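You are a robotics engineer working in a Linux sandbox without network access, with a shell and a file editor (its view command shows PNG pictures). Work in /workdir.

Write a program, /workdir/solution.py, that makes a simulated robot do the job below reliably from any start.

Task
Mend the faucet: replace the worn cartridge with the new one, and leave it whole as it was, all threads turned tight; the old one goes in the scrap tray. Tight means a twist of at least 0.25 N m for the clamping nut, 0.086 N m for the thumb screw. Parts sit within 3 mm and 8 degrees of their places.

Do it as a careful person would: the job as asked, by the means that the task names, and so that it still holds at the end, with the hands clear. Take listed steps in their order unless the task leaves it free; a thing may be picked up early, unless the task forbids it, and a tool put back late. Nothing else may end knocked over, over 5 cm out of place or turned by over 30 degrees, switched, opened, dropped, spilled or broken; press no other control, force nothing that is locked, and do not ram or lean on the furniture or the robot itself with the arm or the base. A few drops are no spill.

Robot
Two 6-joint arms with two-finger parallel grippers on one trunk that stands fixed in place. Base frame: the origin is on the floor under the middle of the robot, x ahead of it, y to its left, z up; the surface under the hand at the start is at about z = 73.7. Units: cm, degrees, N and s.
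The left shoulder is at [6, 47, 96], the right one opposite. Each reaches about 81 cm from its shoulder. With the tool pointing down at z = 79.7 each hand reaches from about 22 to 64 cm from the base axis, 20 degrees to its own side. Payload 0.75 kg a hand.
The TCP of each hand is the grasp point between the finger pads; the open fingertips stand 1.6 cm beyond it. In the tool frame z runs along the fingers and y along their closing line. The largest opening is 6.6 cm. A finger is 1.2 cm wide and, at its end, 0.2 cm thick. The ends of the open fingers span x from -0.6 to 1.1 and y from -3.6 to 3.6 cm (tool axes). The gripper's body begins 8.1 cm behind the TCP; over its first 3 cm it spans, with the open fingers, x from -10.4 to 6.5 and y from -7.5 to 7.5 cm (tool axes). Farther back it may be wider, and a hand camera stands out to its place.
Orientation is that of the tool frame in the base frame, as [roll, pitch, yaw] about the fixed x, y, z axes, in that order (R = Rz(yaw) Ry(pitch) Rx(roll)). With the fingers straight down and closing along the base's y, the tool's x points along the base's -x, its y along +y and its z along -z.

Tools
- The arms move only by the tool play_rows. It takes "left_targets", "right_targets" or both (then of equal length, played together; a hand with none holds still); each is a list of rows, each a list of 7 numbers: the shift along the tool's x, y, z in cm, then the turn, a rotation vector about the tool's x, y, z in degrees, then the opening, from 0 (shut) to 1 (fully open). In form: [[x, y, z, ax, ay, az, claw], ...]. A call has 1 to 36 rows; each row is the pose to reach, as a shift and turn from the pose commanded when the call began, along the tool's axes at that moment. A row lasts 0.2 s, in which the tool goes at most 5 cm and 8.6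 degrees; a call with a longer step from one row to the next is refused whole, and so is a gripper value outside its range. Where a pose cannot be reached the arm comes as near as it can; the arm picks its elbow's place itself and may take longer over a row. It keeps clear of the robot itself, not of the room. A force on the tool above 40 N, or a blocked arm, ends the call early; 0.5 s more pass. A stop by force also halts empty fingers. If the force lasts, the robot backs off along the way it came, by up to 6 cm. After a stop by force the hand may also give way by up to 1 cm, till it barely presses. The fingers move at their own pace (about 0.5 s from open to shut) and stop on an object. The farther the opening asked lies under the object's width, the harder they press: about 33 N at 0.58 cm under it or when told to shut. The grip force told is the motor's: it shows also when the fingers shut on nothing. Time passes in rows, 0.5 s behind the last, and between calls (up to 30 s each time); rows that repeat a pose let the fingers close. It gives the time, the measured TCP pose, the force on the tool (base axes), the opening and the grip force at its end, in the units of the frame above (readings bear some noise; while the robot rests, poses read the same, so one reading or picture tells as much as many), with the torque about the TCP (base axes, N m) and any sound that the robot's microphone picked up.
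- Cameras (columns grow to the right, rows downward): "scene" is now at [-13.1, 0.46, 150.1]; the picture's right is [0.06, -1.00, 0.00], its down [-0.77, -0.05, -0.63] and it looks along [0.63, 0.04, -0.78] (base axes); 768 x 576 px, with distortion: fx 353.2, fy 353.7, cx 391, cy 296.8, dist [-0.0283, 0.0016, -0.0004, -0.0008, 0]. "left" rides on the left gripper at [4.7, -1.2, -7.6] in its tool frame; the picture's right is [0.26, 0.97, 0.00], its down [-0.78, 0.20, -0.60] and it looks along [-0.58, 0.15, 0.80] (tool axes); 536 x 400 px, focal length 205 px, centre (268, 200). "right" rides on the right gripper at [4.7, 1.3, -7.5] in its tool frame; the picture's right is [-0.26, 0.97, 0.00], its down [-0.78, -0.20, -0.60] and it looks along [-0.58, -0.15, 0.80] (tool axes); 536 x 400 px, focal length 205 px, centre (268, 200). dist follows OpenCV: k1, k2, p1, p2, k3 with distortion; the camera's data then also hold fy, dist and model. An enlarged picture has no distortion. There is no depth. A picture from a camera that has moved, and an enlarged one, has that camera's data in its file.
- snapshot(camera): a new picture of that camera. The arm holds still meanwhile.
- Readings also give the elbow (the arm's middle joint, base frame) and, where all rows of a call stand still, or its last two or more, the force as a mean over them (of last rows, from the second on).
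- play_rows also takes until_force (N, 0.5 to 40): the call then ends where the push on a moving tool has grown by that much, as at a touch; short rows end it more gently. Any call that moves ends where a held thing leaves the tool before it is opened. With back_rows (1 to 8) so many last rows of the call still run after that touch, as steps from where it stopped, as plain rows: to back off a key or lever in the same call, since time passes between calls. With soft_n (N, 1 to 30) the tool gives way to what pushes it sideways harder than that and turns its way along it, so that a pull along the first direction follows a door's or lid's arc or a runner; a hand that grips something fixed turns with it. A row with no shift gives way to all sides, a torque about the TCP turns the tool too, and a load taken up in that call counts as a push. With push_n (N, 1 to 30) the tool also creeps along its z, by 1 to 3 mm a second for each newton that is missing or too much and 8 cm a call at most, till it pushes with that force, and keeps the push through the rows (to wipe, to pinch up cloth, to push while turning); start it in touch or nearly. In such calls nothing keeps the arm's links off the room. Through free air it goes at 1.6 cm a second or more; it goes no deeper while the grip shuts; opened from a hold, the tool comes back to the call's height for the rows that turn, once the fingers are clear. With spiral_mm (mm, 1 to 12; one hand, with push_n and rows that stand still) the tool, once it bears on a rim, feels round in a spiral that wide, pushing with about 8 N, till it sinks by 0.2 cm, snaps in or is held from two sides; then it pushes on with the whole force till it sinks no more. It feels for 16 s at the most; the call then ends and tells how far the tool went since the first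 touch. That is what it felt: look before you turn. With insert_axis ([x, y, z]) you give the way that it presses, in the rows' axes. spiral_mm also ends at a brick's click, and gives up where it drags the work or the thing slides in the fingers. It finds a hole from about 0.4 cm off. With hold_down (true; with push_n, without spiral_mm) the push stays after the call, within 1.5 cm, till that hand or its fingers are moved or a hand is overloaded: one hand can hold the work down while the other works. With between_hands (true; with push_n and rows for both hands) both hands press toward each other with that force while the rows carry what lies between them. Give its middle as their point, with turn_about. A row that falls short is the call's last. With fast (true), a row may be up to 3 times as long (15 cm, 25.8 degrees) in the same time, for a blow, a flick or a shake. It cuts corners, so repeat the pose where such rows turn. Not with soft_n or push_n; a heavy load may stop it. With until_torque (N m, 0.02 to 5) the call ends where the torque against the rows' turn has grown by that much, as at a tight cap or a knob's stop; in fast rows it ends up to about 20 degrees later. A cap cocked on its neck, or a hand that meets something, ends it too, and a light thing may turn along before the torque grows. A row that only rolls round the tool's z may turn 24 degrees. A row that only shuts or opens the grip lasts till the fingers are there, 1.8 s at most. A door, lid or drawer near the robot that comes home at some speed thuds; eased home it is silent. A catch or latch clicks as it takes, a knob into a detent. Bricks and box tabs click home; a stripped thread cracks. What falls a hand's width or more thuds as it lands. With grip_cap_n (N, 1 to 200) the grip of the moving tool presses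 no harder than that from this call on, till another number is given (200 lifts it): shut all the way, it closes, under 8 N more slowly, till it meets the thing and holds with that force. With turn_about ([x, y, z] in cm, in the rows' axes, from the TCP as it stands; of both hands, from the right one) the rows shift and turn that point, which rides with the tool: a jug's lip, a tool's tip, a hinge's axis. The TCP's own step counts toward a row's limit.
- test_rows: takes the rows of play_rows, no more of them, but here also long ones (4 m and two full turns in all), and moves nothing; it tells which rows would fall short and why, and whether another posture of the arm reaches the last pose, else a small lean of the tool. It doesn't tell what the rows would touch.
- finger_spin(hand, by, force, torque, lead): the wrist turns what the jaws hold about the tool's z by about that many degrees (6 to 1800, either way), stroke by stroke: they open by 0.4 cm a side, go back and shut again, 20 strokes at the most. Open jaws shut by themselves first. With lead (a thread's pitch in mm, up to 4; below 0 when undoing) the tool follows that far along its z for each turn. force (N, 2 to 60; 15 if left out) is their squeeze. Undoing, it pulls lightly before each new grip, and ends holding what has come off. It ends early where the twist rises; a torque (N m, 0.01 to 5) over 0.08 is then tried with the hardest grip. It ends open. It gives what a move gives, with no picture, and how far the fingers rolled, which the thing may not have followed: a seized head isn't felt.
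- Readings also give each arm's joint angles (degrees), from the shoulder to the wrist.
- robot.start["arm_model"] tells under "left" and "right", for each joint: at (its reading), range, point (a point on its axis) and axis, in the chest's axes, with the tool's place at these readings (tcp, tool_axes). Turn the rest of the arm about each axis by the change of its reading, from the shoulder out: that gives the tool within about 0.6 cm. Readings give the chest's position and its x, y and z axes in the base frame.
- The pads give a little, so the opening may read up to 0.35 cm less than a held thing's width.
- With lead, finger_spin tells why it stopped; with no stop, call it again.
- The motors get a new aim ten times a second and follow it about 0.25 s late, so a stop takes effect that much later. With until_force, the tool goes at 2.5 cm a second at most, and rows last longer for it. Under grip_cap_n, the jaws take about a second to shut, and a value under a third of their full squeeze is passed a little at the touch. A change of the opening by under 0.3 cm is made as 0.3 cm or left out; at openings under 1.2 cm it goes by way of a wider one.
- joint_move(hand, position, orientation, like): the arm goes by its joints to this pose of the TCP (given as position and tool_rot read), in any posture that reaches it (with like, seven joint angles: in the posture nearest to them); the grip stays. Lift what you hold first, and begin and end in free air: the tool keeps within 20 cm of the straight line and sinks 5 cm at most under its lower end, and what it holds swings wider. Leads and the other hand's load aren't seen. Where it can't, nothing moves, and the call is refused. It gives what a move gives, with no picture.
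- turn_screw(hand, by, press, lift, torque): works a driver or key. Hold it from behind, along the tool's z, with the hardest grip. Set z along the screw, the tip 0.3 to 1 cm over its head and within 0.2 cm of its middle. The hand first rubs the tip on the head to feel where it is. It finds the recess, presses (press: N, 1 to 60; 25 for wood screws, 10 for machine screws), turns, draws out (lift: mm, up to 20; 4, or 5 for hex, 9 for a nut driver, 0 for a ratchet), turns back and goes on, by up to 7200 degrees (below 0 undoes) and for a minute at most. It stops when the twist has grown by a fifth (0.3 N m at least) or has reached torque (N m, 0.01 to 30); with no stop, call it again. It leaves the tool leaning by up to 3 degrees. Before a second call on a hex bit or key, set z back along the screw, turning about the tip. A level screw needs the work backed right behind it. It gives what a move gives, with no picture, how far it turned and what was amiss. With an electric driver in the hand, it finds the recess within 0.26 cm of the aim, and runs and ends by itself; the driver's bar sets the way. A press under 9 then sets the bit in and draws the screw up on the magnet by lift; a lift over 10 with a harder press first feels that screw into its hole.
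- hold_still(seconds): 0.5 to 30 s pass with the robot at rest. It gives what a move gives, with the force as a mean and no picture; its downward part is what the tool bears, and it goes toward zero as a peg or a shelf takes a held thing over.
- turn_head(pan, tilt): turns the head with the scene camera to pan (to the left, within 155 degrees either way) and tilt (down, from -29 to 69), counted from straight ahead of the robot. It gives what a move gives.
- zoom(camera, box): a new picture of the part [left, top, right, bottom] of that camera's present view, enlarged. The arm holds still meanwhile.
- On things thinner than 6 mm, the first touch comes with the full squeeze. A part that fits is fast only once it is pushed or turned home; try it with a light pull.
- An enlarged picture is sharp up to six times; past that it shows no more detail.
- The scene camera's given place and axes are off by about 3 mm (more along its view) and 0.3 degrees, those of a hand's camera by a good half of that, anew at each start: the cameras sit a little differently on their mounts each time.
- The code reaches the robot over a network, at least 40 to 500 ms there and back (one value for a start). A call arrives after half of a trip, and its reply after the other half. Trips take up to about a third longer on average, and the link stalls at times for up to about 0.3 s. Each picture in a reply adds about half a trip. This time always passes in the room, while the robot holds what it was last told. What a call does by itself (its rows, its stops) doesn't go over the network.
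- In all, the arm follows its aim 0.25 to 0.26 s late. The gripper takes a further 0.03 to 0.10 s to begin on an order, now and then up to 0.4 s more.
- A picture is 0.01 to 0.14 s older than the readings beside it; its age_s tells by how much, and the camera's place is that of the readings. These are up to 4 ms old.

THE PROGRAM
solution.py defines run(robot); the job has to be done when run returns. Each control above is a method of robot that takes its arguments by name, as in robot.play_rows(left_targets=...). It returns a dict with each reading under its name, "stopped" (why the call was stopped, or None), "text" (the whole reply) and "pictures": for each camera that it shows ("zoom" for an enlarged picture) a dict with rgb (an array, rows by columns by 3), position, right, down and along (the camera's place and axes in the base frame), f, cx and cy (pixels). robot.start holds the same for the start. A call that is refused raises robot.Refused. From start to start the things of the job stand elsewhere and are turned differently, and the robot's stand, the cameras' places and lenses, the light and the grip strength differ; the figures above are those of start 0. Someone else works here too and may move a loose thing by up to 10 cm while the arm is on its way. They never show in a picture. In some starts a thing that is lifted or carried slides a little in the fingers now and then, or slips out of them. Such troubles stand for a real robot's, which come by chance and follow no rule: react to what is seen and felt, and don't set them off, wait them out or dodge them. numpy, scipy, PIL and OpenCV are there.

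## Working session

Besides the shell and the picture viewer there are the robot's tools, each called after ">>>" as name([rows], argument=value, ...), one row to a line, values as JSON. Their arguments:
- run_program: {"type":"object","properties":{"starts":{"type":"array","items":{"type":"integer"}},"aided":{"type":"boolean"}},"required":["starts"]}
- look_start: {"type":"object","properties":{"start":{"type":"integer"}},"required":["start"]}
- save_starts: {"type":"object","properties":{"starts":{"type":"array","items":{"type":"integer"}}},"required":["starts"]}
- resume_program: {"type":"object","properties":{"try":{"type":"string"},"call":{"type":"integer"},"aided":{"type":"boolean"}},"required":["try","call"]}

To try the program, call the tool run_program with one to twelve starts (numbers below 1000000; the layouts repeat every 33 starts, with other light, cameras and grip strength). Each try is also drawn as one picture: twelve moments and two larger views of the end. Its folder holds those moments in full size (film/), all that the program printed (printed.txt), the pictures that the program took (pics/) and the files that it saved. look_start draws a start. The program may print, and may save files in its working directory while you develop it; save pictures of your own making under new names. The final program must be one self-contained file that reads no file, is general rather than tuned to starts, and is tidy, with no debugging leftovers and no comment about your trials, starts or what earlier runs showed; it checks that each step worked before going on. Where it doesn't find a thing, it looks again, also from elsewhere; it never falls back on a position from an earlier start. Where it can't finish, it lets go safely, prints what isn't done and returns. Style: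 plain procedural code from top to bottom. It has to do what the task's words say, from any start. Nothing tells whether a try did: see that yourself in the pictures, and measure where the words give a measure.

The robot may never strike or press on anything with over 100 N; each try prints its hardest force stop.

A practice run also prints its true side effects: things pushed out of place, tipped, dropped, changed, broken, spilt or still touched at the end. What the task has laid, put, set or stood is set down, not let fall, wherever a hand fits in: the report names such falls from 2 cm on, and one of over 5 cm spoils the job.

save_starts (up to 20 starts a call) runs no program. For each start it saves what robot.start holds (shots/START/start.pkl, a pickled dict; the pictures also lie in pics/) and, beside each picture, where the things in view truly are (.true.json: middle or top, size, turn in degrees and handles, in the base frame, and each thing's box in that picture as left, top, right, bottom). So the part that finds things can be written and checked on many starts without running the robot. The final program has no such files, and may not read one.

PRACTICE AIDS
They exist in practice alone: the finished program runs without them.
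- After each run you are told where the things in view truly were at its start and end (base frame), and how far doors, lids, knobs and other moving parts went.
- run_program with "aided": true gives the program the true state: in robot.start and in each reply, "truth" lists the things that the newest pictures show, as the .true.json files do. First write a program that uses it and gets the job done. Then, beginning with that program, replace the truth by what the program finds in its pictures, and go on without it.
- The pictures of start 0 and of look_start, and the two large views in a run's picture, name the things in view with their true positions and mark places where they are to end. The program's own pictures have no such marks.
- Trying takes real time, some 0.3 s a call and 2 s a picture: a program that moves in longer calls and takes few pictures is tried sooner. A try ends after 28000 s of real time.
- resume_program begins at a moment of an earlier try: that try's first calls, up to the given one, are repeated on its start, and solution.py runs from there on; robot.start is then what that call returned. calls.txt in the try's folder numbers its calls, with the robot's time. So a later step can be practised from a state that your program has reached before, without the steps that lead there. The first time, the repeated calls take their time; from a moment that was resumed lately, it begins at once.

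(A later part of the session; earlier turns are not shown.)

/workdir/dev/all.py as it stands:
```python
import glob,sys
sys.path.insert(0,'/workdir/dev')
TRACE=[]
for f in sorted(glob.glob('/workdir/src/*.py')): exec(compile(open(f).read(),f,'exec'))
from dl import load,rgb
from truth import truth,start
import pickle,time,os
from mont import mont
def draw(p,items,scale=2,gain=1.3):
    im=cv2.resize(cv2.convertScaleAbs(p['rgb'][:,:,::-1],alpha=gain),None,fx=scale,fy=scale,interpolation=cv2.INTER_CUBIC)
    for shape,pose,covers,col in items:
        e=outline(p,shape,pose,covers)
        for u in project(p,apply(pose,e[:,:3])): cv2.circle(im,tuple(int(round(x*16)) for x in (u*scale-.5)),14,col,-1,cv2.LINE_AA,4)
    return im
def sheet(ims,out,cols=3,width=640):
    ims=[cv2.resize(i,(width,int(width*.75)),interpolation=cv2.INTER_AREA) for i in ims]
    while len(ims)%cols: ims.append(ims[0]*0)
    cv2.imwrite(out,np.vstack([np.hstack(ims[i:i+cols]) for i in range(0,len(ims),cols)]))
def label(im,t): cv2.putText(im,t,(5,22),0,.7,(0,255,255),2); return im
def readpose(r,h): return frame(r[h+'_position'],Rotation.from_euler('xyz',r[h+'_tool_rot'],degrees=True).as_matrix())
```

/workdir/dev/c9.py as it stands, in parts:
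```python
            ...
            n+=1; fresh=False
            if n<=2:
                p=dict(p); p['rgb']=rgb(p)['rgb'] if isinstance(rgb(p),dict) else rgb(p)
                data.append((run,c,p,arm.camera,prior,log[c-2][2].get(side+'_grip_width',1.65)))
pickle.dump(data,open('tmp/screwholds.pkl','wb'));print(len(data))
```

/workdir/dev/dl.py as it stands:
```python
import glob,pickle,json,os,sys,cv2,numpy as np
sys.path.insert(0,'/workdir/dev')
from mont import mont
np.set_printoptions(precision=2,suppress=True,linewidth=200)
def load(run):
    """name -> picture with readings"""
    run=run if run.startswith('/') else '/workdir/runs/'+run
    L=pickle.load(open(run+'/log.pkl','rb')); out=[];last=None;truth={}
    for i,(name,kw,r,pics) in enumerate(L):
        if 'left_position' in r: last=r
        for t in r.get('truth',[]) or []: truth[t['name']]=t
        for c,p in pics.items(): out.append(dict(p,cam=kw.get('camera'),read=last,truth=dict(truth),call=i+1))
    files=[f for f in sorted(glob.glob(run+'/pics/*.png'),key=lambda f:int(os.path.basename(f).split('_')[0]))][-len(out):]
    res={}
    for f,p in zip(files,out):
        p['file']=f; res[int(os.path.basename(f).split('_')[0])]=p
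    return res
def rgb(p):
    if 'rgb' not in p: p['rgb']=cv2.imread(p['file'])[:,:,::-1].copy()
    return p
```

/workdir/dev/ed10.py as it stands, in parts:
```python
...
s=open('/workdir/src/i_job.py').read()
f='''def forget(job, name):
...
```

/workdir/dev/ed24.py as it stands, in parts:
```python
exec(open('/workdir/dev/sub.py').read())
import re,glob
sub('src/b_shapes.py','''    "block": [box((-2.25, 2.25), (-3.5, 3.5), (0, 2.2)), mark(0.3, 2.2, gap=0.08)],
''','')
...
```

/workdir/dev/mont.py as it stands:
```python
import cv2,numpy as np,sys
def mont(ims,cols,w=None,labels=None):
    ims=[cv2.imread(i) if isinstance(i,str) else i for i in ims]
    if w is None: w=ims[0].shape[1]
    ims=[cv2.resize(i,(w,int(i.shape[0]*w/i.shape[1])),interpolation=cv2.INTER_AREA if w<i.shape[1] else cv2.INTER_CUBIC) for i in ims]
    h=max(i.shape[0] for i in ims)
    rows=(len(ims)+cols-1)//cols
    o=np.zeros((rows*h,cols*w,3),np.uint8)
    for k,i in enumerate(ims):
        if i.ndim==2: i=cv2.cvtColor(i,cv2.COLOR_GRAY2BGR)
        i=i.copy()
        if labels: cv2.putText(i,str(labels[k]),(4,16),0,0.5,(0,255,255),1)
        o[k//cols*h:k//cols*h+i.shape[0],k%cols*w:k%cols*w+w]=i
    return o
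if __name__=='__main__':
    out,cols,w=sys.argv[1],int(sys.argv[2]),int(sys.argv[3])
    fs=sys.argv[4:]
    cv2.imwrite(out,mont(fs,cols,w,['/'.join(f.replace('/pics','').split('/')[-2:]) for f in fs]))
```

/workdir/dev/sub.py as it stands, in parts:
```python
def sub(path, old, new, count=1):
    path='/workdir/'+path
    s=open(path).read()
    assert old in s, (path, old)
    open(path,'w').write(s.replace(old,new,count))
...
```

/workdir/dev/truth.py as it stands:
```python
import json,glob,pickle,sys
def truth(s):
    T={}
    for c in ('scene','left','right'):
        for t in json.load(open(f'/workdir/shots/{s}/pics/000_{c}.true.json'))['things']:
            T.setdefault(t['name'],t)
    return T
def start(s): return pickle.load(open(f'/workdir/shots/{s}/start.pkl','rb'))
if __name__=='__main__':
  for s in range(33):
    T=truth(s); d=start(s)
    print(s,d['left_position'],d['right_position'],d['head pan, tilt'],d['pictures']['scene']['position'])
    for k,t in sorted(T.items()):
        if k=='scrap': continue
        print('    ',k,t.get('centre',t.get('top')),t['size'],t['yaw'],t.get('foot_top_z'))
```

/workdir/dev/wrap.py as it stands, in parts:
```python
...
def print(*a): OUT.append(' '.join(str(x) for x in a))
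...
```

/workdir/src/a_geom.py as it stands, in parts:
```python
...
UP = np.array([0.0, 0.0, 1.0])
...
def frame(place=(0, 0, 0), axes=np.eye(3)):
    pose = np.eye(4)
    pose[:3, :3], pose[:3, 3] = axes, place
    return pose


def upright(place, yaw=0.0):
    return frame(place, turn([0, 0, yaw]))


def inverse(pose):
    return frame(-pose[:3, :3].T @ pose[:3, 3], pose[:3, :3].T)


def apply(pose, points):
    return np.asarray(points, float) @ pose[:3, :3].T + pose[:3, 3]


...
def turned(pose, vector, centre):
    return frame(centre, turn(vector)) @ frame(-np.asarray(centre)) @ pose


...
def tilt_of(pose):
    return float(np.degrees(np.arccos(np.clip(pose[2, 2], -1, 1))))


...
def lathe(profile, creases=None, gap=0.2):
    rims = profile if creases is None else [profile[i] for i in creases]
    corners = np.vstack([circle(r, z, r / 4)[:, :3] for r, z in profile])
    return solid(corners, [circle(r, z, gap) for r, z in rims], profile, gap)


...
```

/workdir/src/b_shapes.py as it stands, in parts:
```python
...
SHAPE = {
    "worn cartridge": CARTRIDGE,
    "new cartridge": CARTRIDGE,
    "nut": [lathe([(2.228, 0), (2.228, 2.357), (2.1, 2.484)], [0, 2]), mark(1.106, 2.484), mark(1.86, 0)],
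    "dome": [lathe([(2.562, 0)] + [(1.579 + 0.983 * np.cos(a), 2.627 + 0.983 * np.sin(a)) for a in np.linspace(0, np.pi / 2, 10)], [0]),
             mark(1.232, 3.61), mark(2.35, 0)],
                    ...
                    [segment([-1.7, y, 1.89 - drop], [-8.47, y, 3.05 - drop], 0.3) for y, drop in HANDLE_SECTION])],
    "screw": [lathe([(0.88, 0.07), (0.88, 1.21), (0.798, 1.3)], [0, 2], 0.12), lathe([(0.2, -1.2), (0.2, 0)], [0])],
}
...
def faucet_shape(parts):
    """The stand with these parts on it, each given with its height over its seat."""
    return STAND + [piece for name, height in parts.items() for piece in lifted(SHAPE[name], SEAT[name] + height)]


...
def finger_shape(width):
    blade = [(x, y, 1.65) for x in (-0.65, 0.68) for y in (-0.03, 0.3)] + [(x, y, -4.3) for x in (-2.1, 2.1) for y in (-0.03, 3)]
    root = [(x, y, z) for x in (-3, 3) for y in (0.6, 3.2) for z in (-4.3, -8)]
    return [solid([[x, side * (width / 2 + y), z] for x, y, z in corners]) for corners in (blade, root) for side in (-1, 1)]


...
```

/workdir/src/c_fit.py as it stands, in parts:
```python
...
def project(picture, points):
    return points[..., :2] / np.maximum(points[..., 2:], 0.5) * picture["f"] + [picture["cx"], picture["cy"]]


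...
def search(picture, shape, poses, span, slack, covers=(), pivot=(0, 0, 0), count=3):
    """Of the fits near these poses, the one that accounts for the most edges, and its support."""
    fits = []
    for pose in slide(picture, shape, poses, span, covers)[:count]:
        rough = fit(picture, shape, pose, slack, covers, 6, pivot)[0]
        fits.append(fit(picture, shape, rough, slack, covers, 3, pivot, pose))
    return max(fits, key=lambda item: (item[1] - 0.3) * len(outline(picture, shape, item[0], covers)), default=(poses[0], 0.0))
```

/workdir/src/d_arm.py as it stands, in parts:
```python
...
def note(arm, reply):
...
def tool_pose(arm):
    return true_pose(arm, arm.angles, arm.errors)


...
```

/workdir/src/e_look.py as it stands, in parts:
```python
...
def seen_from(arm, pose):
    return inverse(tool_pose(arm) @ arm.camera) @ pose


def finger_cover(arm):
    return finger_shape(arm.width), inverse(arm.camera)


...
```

View /workdir/tmp/a.png

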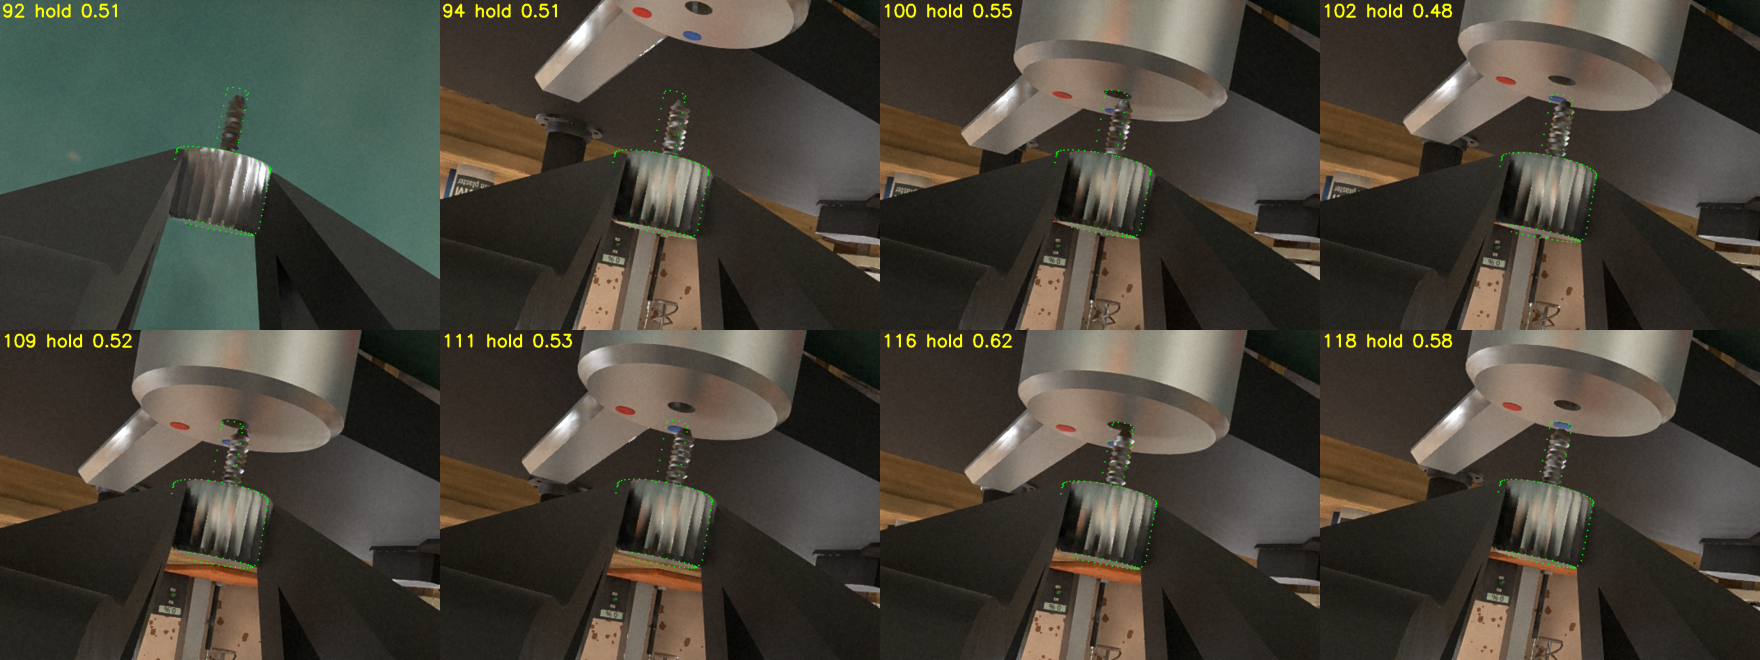

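```bash
cd /workdir && sed -e "s/for run in \[.*/for run in ['050_start26','050_start3','050_start37','050_start4','050_start48','050_start39']:/" -e "s#tmp/screwholds.pkl#tmp/screwholds2.pkl#" -e "s/if n<=2:/if n<=4 and 180-tilt_of(prior)>45 and sum(d[0]==run for d in data)<12:/" -e "s/log\[c-2\]\[2\].get(side+'_grip_width',1.65)))/log[c-2][2].get(side+'_grip_width',1.65),n))/" dev/c9.py > dev/c14.py && python3 dev/c14.py && cat > dev/c15.py <<'E'
exec(open('/workdir/dev/all.py').read())
data=pickle.load(open('tmp/screwholds2.pkl','rb')); ims=[]
for run,c,p,cam,known,w,n in [d for d in data if d[-1]==1][::2][:8]:
    im=draw(p,[],3,1.6)
    u=(project(p,apply(inverse(cam)@known,UP*0))*3).astype(int)
    im=np.pad(im,((400,400),(400,400),(0,0)))[u[1]+400-300:u[1]+400+300,u[0]:u[0]+800].copy()
    ims.append(label(im,'%s %d'%(run[4:],c)))
sheet(ims,'tmp/a.png',4,480)
E
python3 dev/c15.py
```

```text
66
```

View /workdir/tmp/a.png

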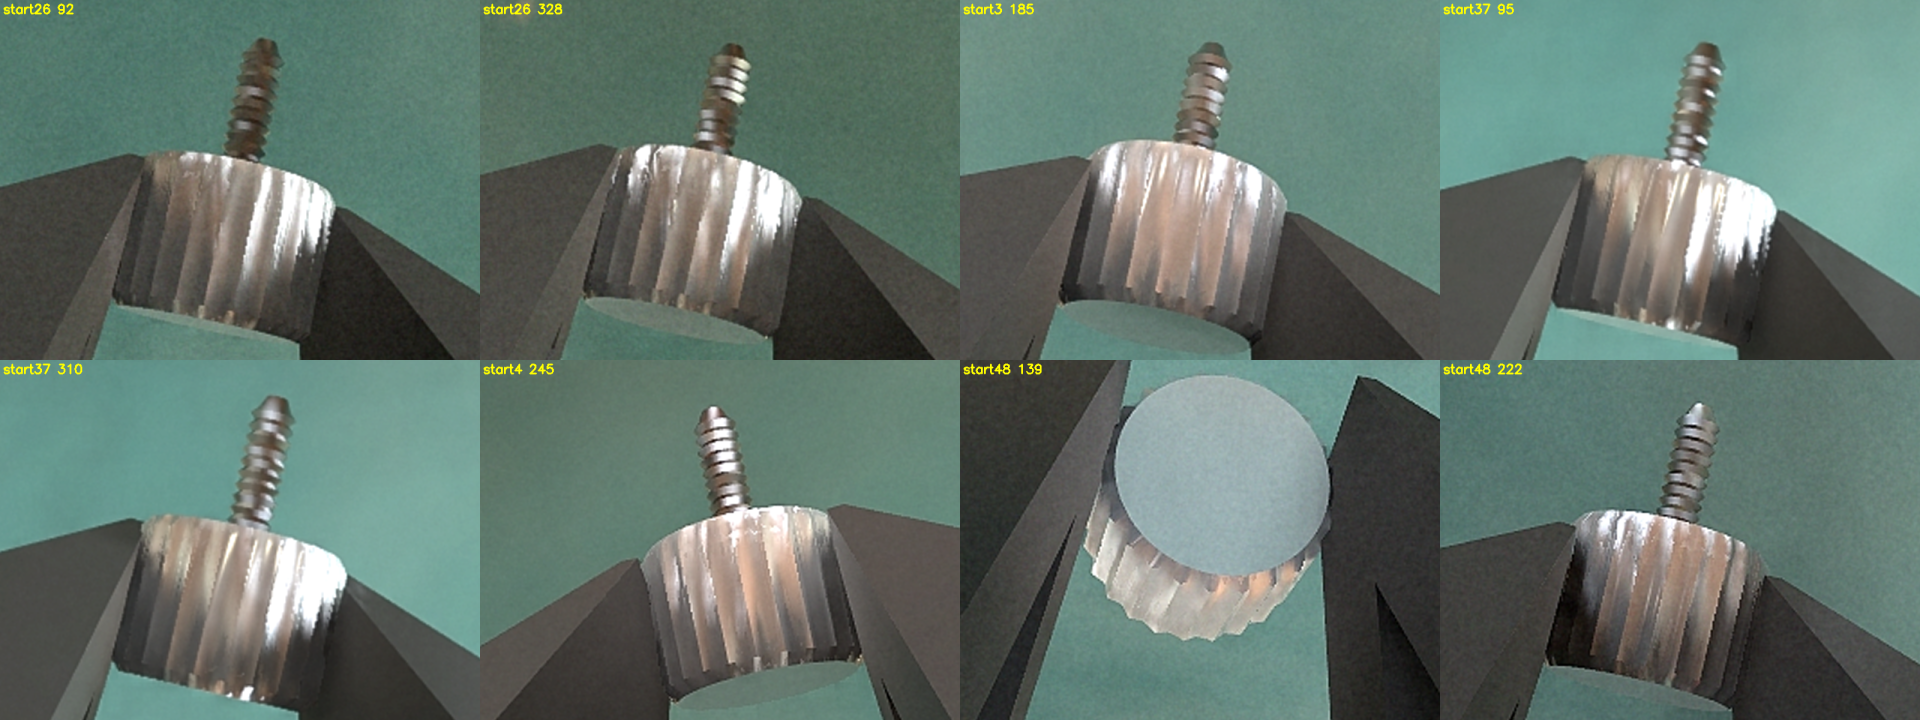

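```bash
cd /workdir && cat > dev/c16.py <<'E'
"""side-view holds with the true pose from the sighting that follows"""
exec(open('/workdir/dev/all.py').read())
import re
out=[]
for run in sys.argv[1:]:
    P={p['call']:p for p in load(run).values()}
    Fs=[f for f in pickle.load(open(f'runs/{run}/fits.pkl','rb')) if f[1].startswith('hold')]
    log=pickle.load(open(f'runs/{run}/log.pkl','rb')); ck=pickle.load(open(f'runs/{run}/check.pkl','rb'))
    job=pickle.loads(ck[max(ck)]); arm=job.worker
    for k,(c,tag,U,pose) in enumerate(Fs):
        if c+1 in P and log[c][0]=='snapshot':
            q=rgb(dict(P[c+1])); T=q['truth']; d=T['dome shroud']; s=T['thumb screw']
            F=upright([*d['centre'][:2], d['foot_top_z'][0] - 13.4], d['yaw'] + 90)
            note(arm,q['read'])
            cov=[finger_cover(arm),(SHAPE['screw'],pose)]
            G=[seen_from(arm,turned(job.faucet,[x,y,0],tool_pose(arm)[:3,3])) for x in (-3,0,3) for y in (-3,0,3)]
            seen,sup=search(q,faucet_shape(dict.fromkeys(['dome','lever'],0)),G,20,[1,1,1,5,5,5],cov,(0,0,15))
            centre=apply(seen@inverse(F),s['centre']); up=seen[:3,2]
            c0=Fs[k-1][0]
            out.append((run,c,rgb(dict(P[c])),rgb(dict(P[c0])),arm.camera,pose,arm.width,centre,up,s['tilt']))
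            e=apply(pose,UP*0.05)-centre
            print(run,c,'%.2f'%sup,'lean %d'%(180-tilt_of(arm.camera@pose)),'err cam',e,'true tilt',s['tilt'],'fit tilt',np.degrees(np.cross(up,pose[:3,2])),'true in tool',apply(arm.camera,centre))
pickle.dump(out,open('tmp/sideholds.pkl','wb'))
E
python3 dev/c16.py 050_start26 050_start3 050_start37 050_start4 050_start48 050_start39
```

```text
050_start26 94 0.77 lean 54 err cam [-0.09  0.   -0.68] true tilt 1 fit tilt [-2.08 -0.33 -2.27] true in tool [ 0.76 -0.16  2.07]
050_start26 222 0.70 lean 49 err cam [ 0.08 -0.02 -0.54] true tilt 1 fit tilt [-0.57 -0.14 -0.29] true in tool [ 0.64 -0.22  2.25]
050_start26 330 0.64 lean 49 err cam [ 0.07  0.01 -0.65] true tilt 2 fit tilt [-0.63 -0.14 -0.22] true in tool [ 0.55 -0.21  2.26]
050_start26 443 0.64 lean 49 err cam [ 0.13  0.01 -0.65] true tilt 2 fit tilt [-1.1  -0.22 -0.23] true in tool [ 0.68 -0.28  2.22]
050_start26 543 0.67 lean 49 err cam [ 0.13 -0.02 -0.61] true tilt 2 fit tilt [-0.25 -0.03  0.3 ] true in tool [ 0.52 -0.26  2.25]
050_start26 645 0.65 lean 48 err cam [ 0.03  0.03 -0.65] true tilt 1 fit tilt [-0.47 -0.2  -1.62] true in tool [ 0.52 -0.25  2.22]
050_start26 749 0.67 lean 48 err cam [ 0.09 -0.04 -0.61] true tilt 1 fit tilt [-0.66 -0.2  -0.83] true in tool [ 0.55 -0.23  2.18]
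050_start26 858 0.64 lean 48 err cam [ 0.08  0.   -0.65] true tilt 2 fit tilt [-0.68 -0.11  0.27] true in tool [ 0.43 -0.22  2.16]
050_start26 967 0.68 lean 49 err cam [ 0.02 -0.02 -0.53] true tilt 2 fit tilt [0.34 0.1  0.33] true in tool [ 0.54 -0.15  2.23]
050_start26 1069 0.65 lean 48 err cam [ 0.09 -0.01 -0.68] true tilt 2 fit tilt [-0.33 -0.12 -0.72] true in tool [ 0.5  -0.22  2.32]
050_start26 1171 0.65 lean 48 err cam [ 0.09  0.01 -0.65] true tilt 1 fit tilt [-0.64 -0.13 -0.21] true in tool [ 0.48 -0.22  2.33]
050_start26 1225 0.77 lean 57 err cam [-0.16 -0.06 -0.84] true tilt 1 fit tilt [-0.67 -0.06 -0.97] true in tool [ 0.51 -0.18  2.21]
050_start3 95 0.63 lean 49 err cam [-0.09  0.12 -0.08] true tilt 1 fit tilt [2.94 0.7  1.59] true in tool [ 0.9  -0.03  2.08]
050_start3 187 0.62 lean 49 err cam [-0.07  0.08 -0.12] true tilt 0 fit tilt [2.7  0.66 1.44] true in tool [ 0.86 -0.03  1.94]
050_start3 295 0.63 lean 48 err cam [-0.2   0.07 -0.07] true tilt 0 fit tilt [2.33 0.55 0.7 ] true in tool [0.87 0.1  1.84]
050_start37 97 0.63 lean 55 err cam [-0.05  0.02 -0.39] true tilt 5 fit tilt [-2.93 -0.67  1.58] true in tool [ 0.97 -0.02  1.99]
050_start37 225 0.73 lean 54 err cam [-0.02  0.13 -0.53] true tilt 6 fit tilt [ 0.19  1.03 -0.27] true in tool [-1.09 -0.05  2.18]
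050_start37 312 0.63 lean 59 err cam [-0.14 -0.02  0.11] true tilt 5 fit tilt [6.28 1.27 2.61] true in tool [1.06 0.11 1.33]
050_start4 128 0.71 lean 51 err cam [-0.08 -0.03  0.26] true tilt 1 fit tilt [-2.98  0.68  1.95] true in tool [0.86 0.14 1.62]
050_start4 248 0.63 lean 49 err cam [-0.13  0.1  -0.58] true tilt 1 fit tilt [-0.39  0.15  1.08] true in tool [0.5  0.22 2.22]
050_start4 369 0.62 lean 48 err cam [-0.17  0.09 -0.39] true tilt 0 fit tilt [ 0.66 -0.15  0.03] true in tool [0.71 0.23 2.23]
050_start4 498 0.63 lean 48 err cam [-0.12  0.08 -0.62] true tilt 1 fit tilt [-0.4   0.19  1.47] true in tool [0.47 0.24 2.21]
050_start48 141 0.68 lean 55 err cam [ 0.1  -0.07 -0.12] true tilt 2 fit tilt [-0.75 -0.27 -0.07] true in tool [-1.06 -0.04  1.86]
050_start48 224 0.73 lean 54 err cam [-0.09 -0.05 -0.17] true tilt 0 fit tilt [3.24 0.72 1.18] true in tool [0.82 0.07 1.75]
050_start48 346 0.70 lean 69 err cam [-0.05  0.01  0.09] true tilt 1 fit tilt [-0.34  0.3  -0.3 ] true in tool [-1.12  0.01  1.37]
050_start39 122 0.64 lean 55 err cam [-0.15 -0.01 -0.25] true tilt 1 fit tilt [2.95 0.58 3.18] true in tool [0.73 0.13 1.88]
050_start39 270 0.73 lean 54 err cam [-0.04 -0.   -0.1 ] true tilt 1 fit tilt [2.99 0.66 1.06] true in tool [0.8  0.04 1.74]
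```

```bash
cd /workdir && python3 - <<'E'
exec(open('/workdir/dev/sub.py').read())
sub('src/b_shapes.py','lathe([(0.2, -1.2), (0.2, 0)], [0])]','lathe([(0.09, -1.2), (0.18, -1.02), (0.18, 0)], [0], 0.06)]')
E
cat > dev/c17.py <<'E'
exec(open('/workdir/dev/all.py').read())
D=pickle.load(open('tmp/sideholds.pkl','rb')); ims=[]
for run,c,p,p0,cam,pose,w,centre,up,tilt in [D[i] for i in (0,1,12,15,18,19,23,25)]:
    cov=[(finger_shape(w),inverse(cam))]
    T=frame(centre-apply(pose,UP*0.05))@pose
    im=draw(p,[(SHAPE['screw'],T,[],(0,255,0)),(SHAPE['screw'],pose,[],(0,0,255))],3,1.6)
    u=(project(p,centre)*3).astype(int)
    im=np.pad(im,((400,400),(400,400),(0,0)))[u[1]+400-300:u[1]+400+300,u[0]:u[0]+800].copy()
    ims.append(label(im,'%s %d'%(run[4:],c)))
sheet(ims[:6],'tmp/a.png',3,660)
E
python3 dev/c17.py
```

```text
(no output)
```

View /workdir/tmp/a.png

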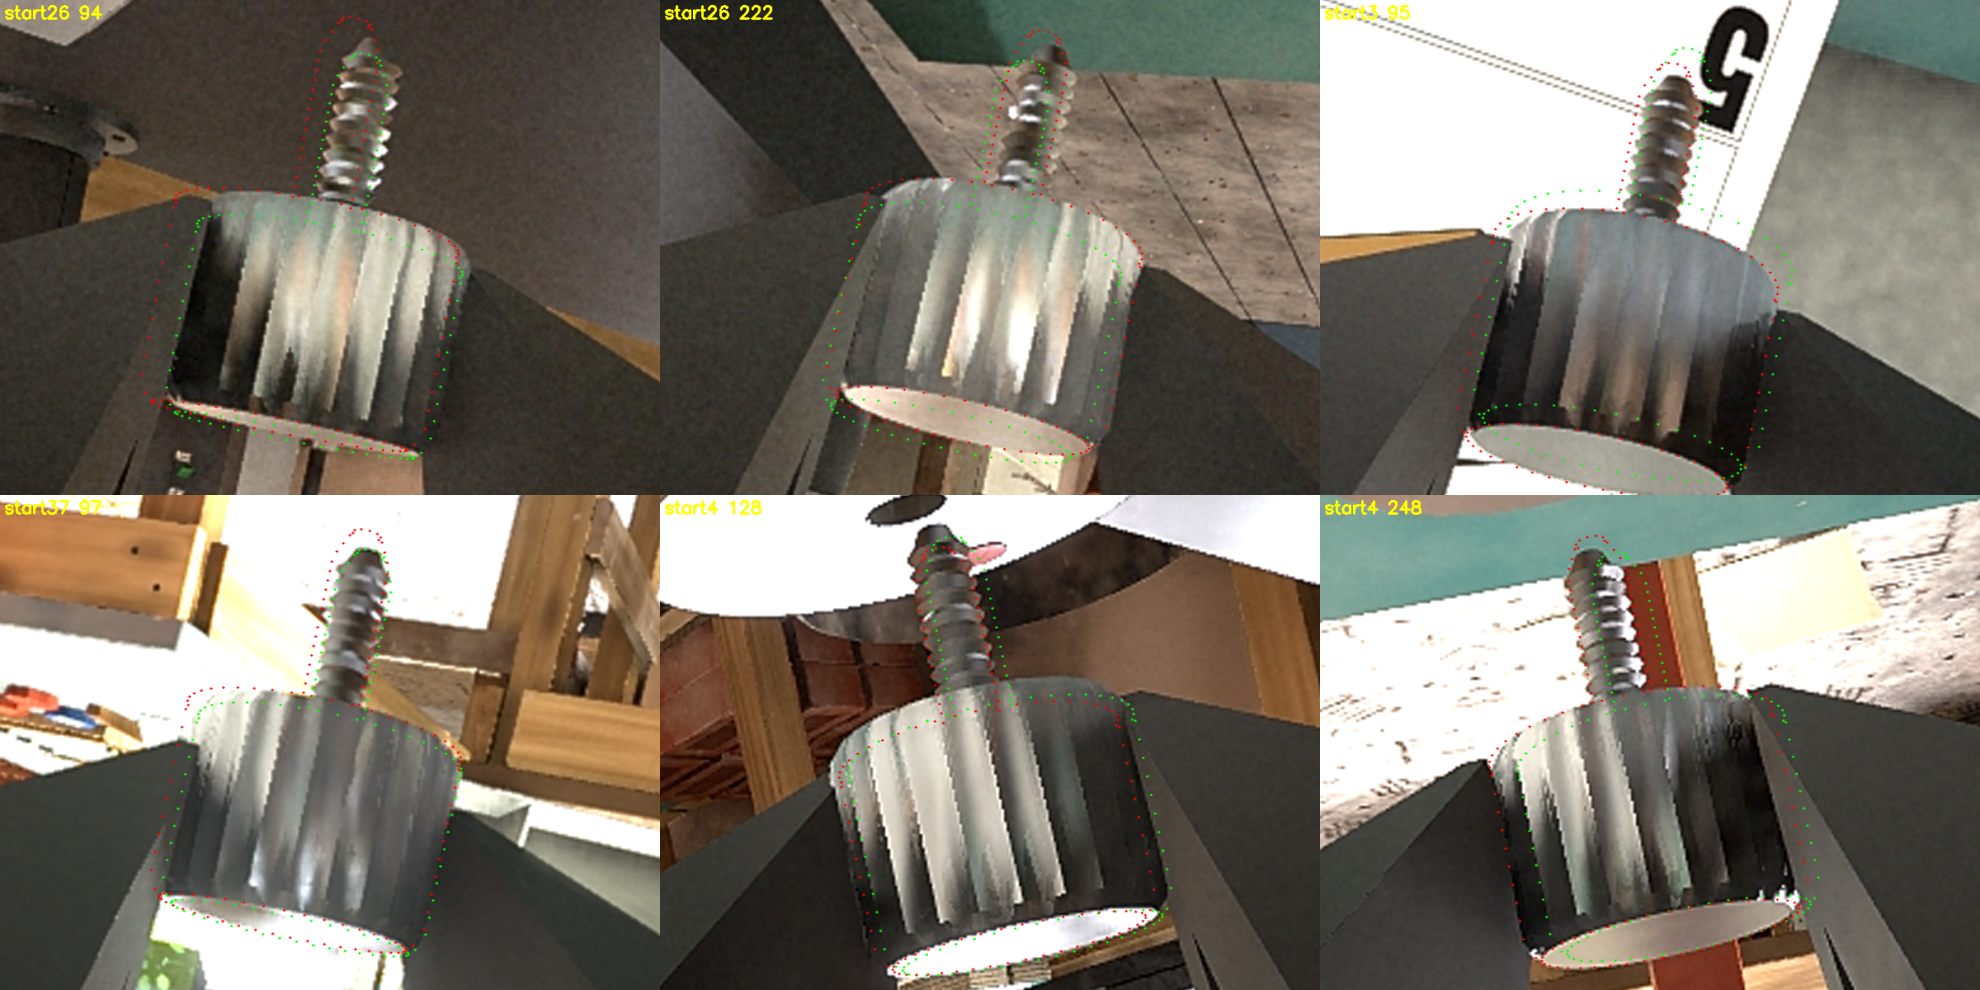

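```bash
cd /workdir && ls && wc -l src/*.py && cat src/i_job.py
```

```text
dev
pics
runs
shots
solution.py
src
src_backup_1
src_backup_2
src_backup_3
src_backup_4
src_backup_5
src_backup_6
start0
tmp
  119 src/a_geom.py
   58 src/b_shapes.py
  162 src/c_fit.py
  178 src/d_arm.py
  109 src/e_look.py
  243 src/f_find.py
  250 src/g_plan.py
  337 src/h_steps.py
  207 src/i_job.py
 1663 total


# ---------------------------------------------------------------- the steps of the job; each tells whether it is done

def survey(job, name):
    """Find the faucet, the leaflet, the bare table, the scrap tray and the spare part."""
    job.faucet, job.loose = None, {}
    for view in look_around(job, np.array([38, 9, ROUGH_LEVEL])):
        job.faucet = find_faucet(job, view)
        if job.faucet is not None:
            job.worker, job.helper = sorted(job.arms.values(), key=lambda arm: spread(arm, job.faucet))
            job.leaflet = find_leaflet(job, view)
            job.bare, job.clutter = map_table(job, view)
            locate_tray(job)
            locate(job, name)
            job.clutter = map_table(job, view)[1]
            return True
    raise Stuck("the faucet isn't to be found")


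def holder(job, name):
    return next((arm for arm in job.arms.values() if arm.held == name), None)


def clear_round(job, name):
    """Move the other loose parts that lie close to this one away from it."""
    for other, pose in list(job.loose.items()):
        plan = other != name and length((pose - job.loose[name])[:2, 3]) < 10 and plan_grip(job, job.arms.values(), other, pose)
        if plan:
            pick_up(job, plan[0], other, plan[1])
            lay_down(job, plan[0], pose[:3, 3])


def find_missing(job, name):
    if holder(job, name) is None and name not in job.mounted and name not in job.loose:
        locate(job, name)


def stand_up(job, arm):
    """Set a part that had fallen over down on its foot, or else in such a way that the next grip can."""
    name = arm.held

    def is_handy(spot):
        plan = plan_grip(job, job.arms.values(), name, spot)
        return plan and tilt_of(plan[1]) > 118

    lay_down(job, arm, arm.shoulder * [1, 0.6, 1] + [40, 0, 0], is_handy)
    forget(job, name)


def fetch(job, name, arms, goals):
    """Get a part into a hand, if possible so that one of these arms can take it on to a goal; gives the arm that has it."""
    find_missing(job, name)
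    if name in job.mounted:
        take_off(job, name, goals)
    elif name in job.loose:
        fallen = tilt_of(job.loose[name]) > 30 and name not in ("screw", "worn cartridge")
        plan = not fallen and plan_grip(job, arms, name, job.loose[name], goals) or plan_grip(job, job.arms.values(), name, job.loose[name])
        if not plan:
            clear_round(job, name)
            forget(job, name)
            raise Mishap(f"the {name} lies out of reach")
        pick_up(job, plan[0], name, plan[1])
        if fallen:
            stand_up(job, plan[0])
            raise Mishap(f"the {name} had fallen over")
    return holder(job, name)


def deliver(job, name, goals, arms, put):
    """Take a part to its goal, or else to a place from which one of these arms can take it there; tells whether it has arrived."""
    arm = fetch(job, name, arms, goals)
    goal = easiest(job, arm, name, inverse(arm.hold), goals, obstacles(job))[1]
    if goal is not None and any(arm is other for other in arms) and put(job, arm, goal):
        return True
    lay_down(job, arm, [28, 0, 0], lambda spot: plan_grip(job, arms, name, spot, goals))
    return False


def remove(job, name):
    """Take a part off the faucet and lay it aside, in such a way that it can be put back with one grip."""
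    find_missing(job, name)
    if name not in job.loose or job.loose[name][2, 3] > job.faucet[2, 3] + 5:
        aside = (job.faucet[:3, 3] + job.worker.shoulder + [40, 0, 0]) / 2
        lay_down(job, fetch(job, name, [job.worker], None), aside, lambda pose: plan_grip(job, [job.worker], name, pose, goals_of(job, name)))
    return True


def is_in_tray(job, name):
    return name in job.loose and within_tray(job, apply(job.loose[name], UP * 2.5), 1)


def scrap(job, name):
    """Set a part down in the scrap tray; one that has fallen into it is left only if the fingers can't get at it."""
    find_missing(job, name)
    return job.tries > 5 and is_in_tray(job, name) or deliver(job, name, goals_of(job, name), job.arms.values(), set_down)


def check_scrap(job, name):
    """Look whether a part is still in the scrap tray, and put it back if it isn't."""
    if job.tries == 0:
        forget(job, name)
    locate_tray(job)
    find_missing(job, name)
    return is_in_tray(job, name) or scrap(job, name)


def check_seat(job, name, allowed):
    """Have the head look whether a part sits in its place, at most this high over it."""
    park(job, job.worker)
    error = seat_error(job, name)
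    if error is None:
        del job.mounted[name]
        job.last_seen = job.faucet[:3, 3]
        raise Mishap(f"the {name} isn't on the faucet")
    if error[0] < allowed and (name != "lever" or abs(error[1]) < 6):
        return True
    job.mounted[name] = error[0]
    return False


def install(job, name):
    if name not in job.mounted and not deliver(job, name, goals_of(job, name), [job.worker], put_on):
        return False
    if not check_seat(job, name, SEATED[name]):
        take_off(job, name)
        raise Mishap(f"the {name} didn't sit right")
    return True


def tighten(job, name):
    if name not in job.mounted and not install(job, name):
        return False
    if not screw_in(job, job.worker, name):
        take_off(job, name)
        raise Mishap(f"the {name} didn't get tight")
    return name == "screw" or check_seat(job, name, 0.33)


STEPS = [(survey, "new cartridge"), (remove, "screw"), (remove, "lever"), (remove, "dome"), (remove, "nut"), (scrap, "worn cartridge"),
         (install, "new cartridge"), (tighten, "nut"), (install, "dome"), (install, "lever"), (tighten, "screw"),
         (check_scrap, "worn cartridge")]


def take_stock(job):
    """After a mishap: note what has left the fingers, let go of what is still on the faucet, and look for what wasn't there."""
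    for arm in job.arms.values():
        missed, arm.sought = arm.sought, None
        if has_lost(arm):
            arm.held, job.last_seen = None, tool_pose(arm)[:3, 3]
            set_grip(arm, FULL_WIDTH)
        elif arm.held in job.mounted:
            release(arm)
        elif missed in job.mounted:
            check_seat(job, missed, SEATED.get(missed, 0.5))


def persist(job, step, name):
    """Try a step till it has worked."""
    for job.tries in range(14):
        try:
            checkpoint(job, step.__name__ + " " + name)  # dev
            take_stock(job)
            if step(job, name):
                return
        except (Mishap, job.robot.Refused) as mishap:
            print(f"Trying again: {mishap}")
            tell("[%d] MISHAP %s" % (len(LOG) + BASE, mishap))  # dev
    raise Stuck("too many tries failed")


def withdraw(job):
    """Set down whatever a hand still holds, and take both arms out of the way."""
    for arm in 2 * list(job.arms.values()):
        try:
            take_stock(job)
            if arm.held:
                lay_down(job, arm, tool_pose(arm)[:3, 3])
            park(job, arm)
        except (Mishap, Stuck, job.robot.Refused) as trouble:
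            print(f"The {arm.side} arm isn't out of the way yet: {trouble}")


def new_job(robot):
    return SimpleNamespace(robot=robot, arms={side: make_arm(robot, side) for side in ("left", "right")}, worker=None, helper=None,
                           faucet=None, tray=None, leaflet=None, bare=None, clutter=np.zeros((0, 3)), loose={}, done=0, tries=0,
                           mounted=dict.fromkeys(["worn cartridge", "nut", "dome", "lever", "screw"], 0.0),
                           last_seen=np.array([24, 3, ROUGH_LEVEL]))


def run(robot):
    job = new_job(robot)
    if BASE: job = restore(robot)  # dev
    JOB[:] = [job]  # dev
    try:
        for arm in job.arms.values():
            if BASE: break  # dev
            swing_to(arm, rest_pose(arm))
        for step, name in STEPS[job.done:]:
            persist(job, step, name)
            job.done += 1
        print("The faucet is mended, and the worn cartridge is in the scrap tray.")
    except (Stuck, robot.Refused) as trouble:
        print(f"Giving up: {trouble}")
        tell("STUCK", trouble)  # dev
        print("Not done:", ", ".join(f"{step.__name__} the {name}" for step, name in STEPS[max(job.done, 1):]))
    withdraw(job)
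```

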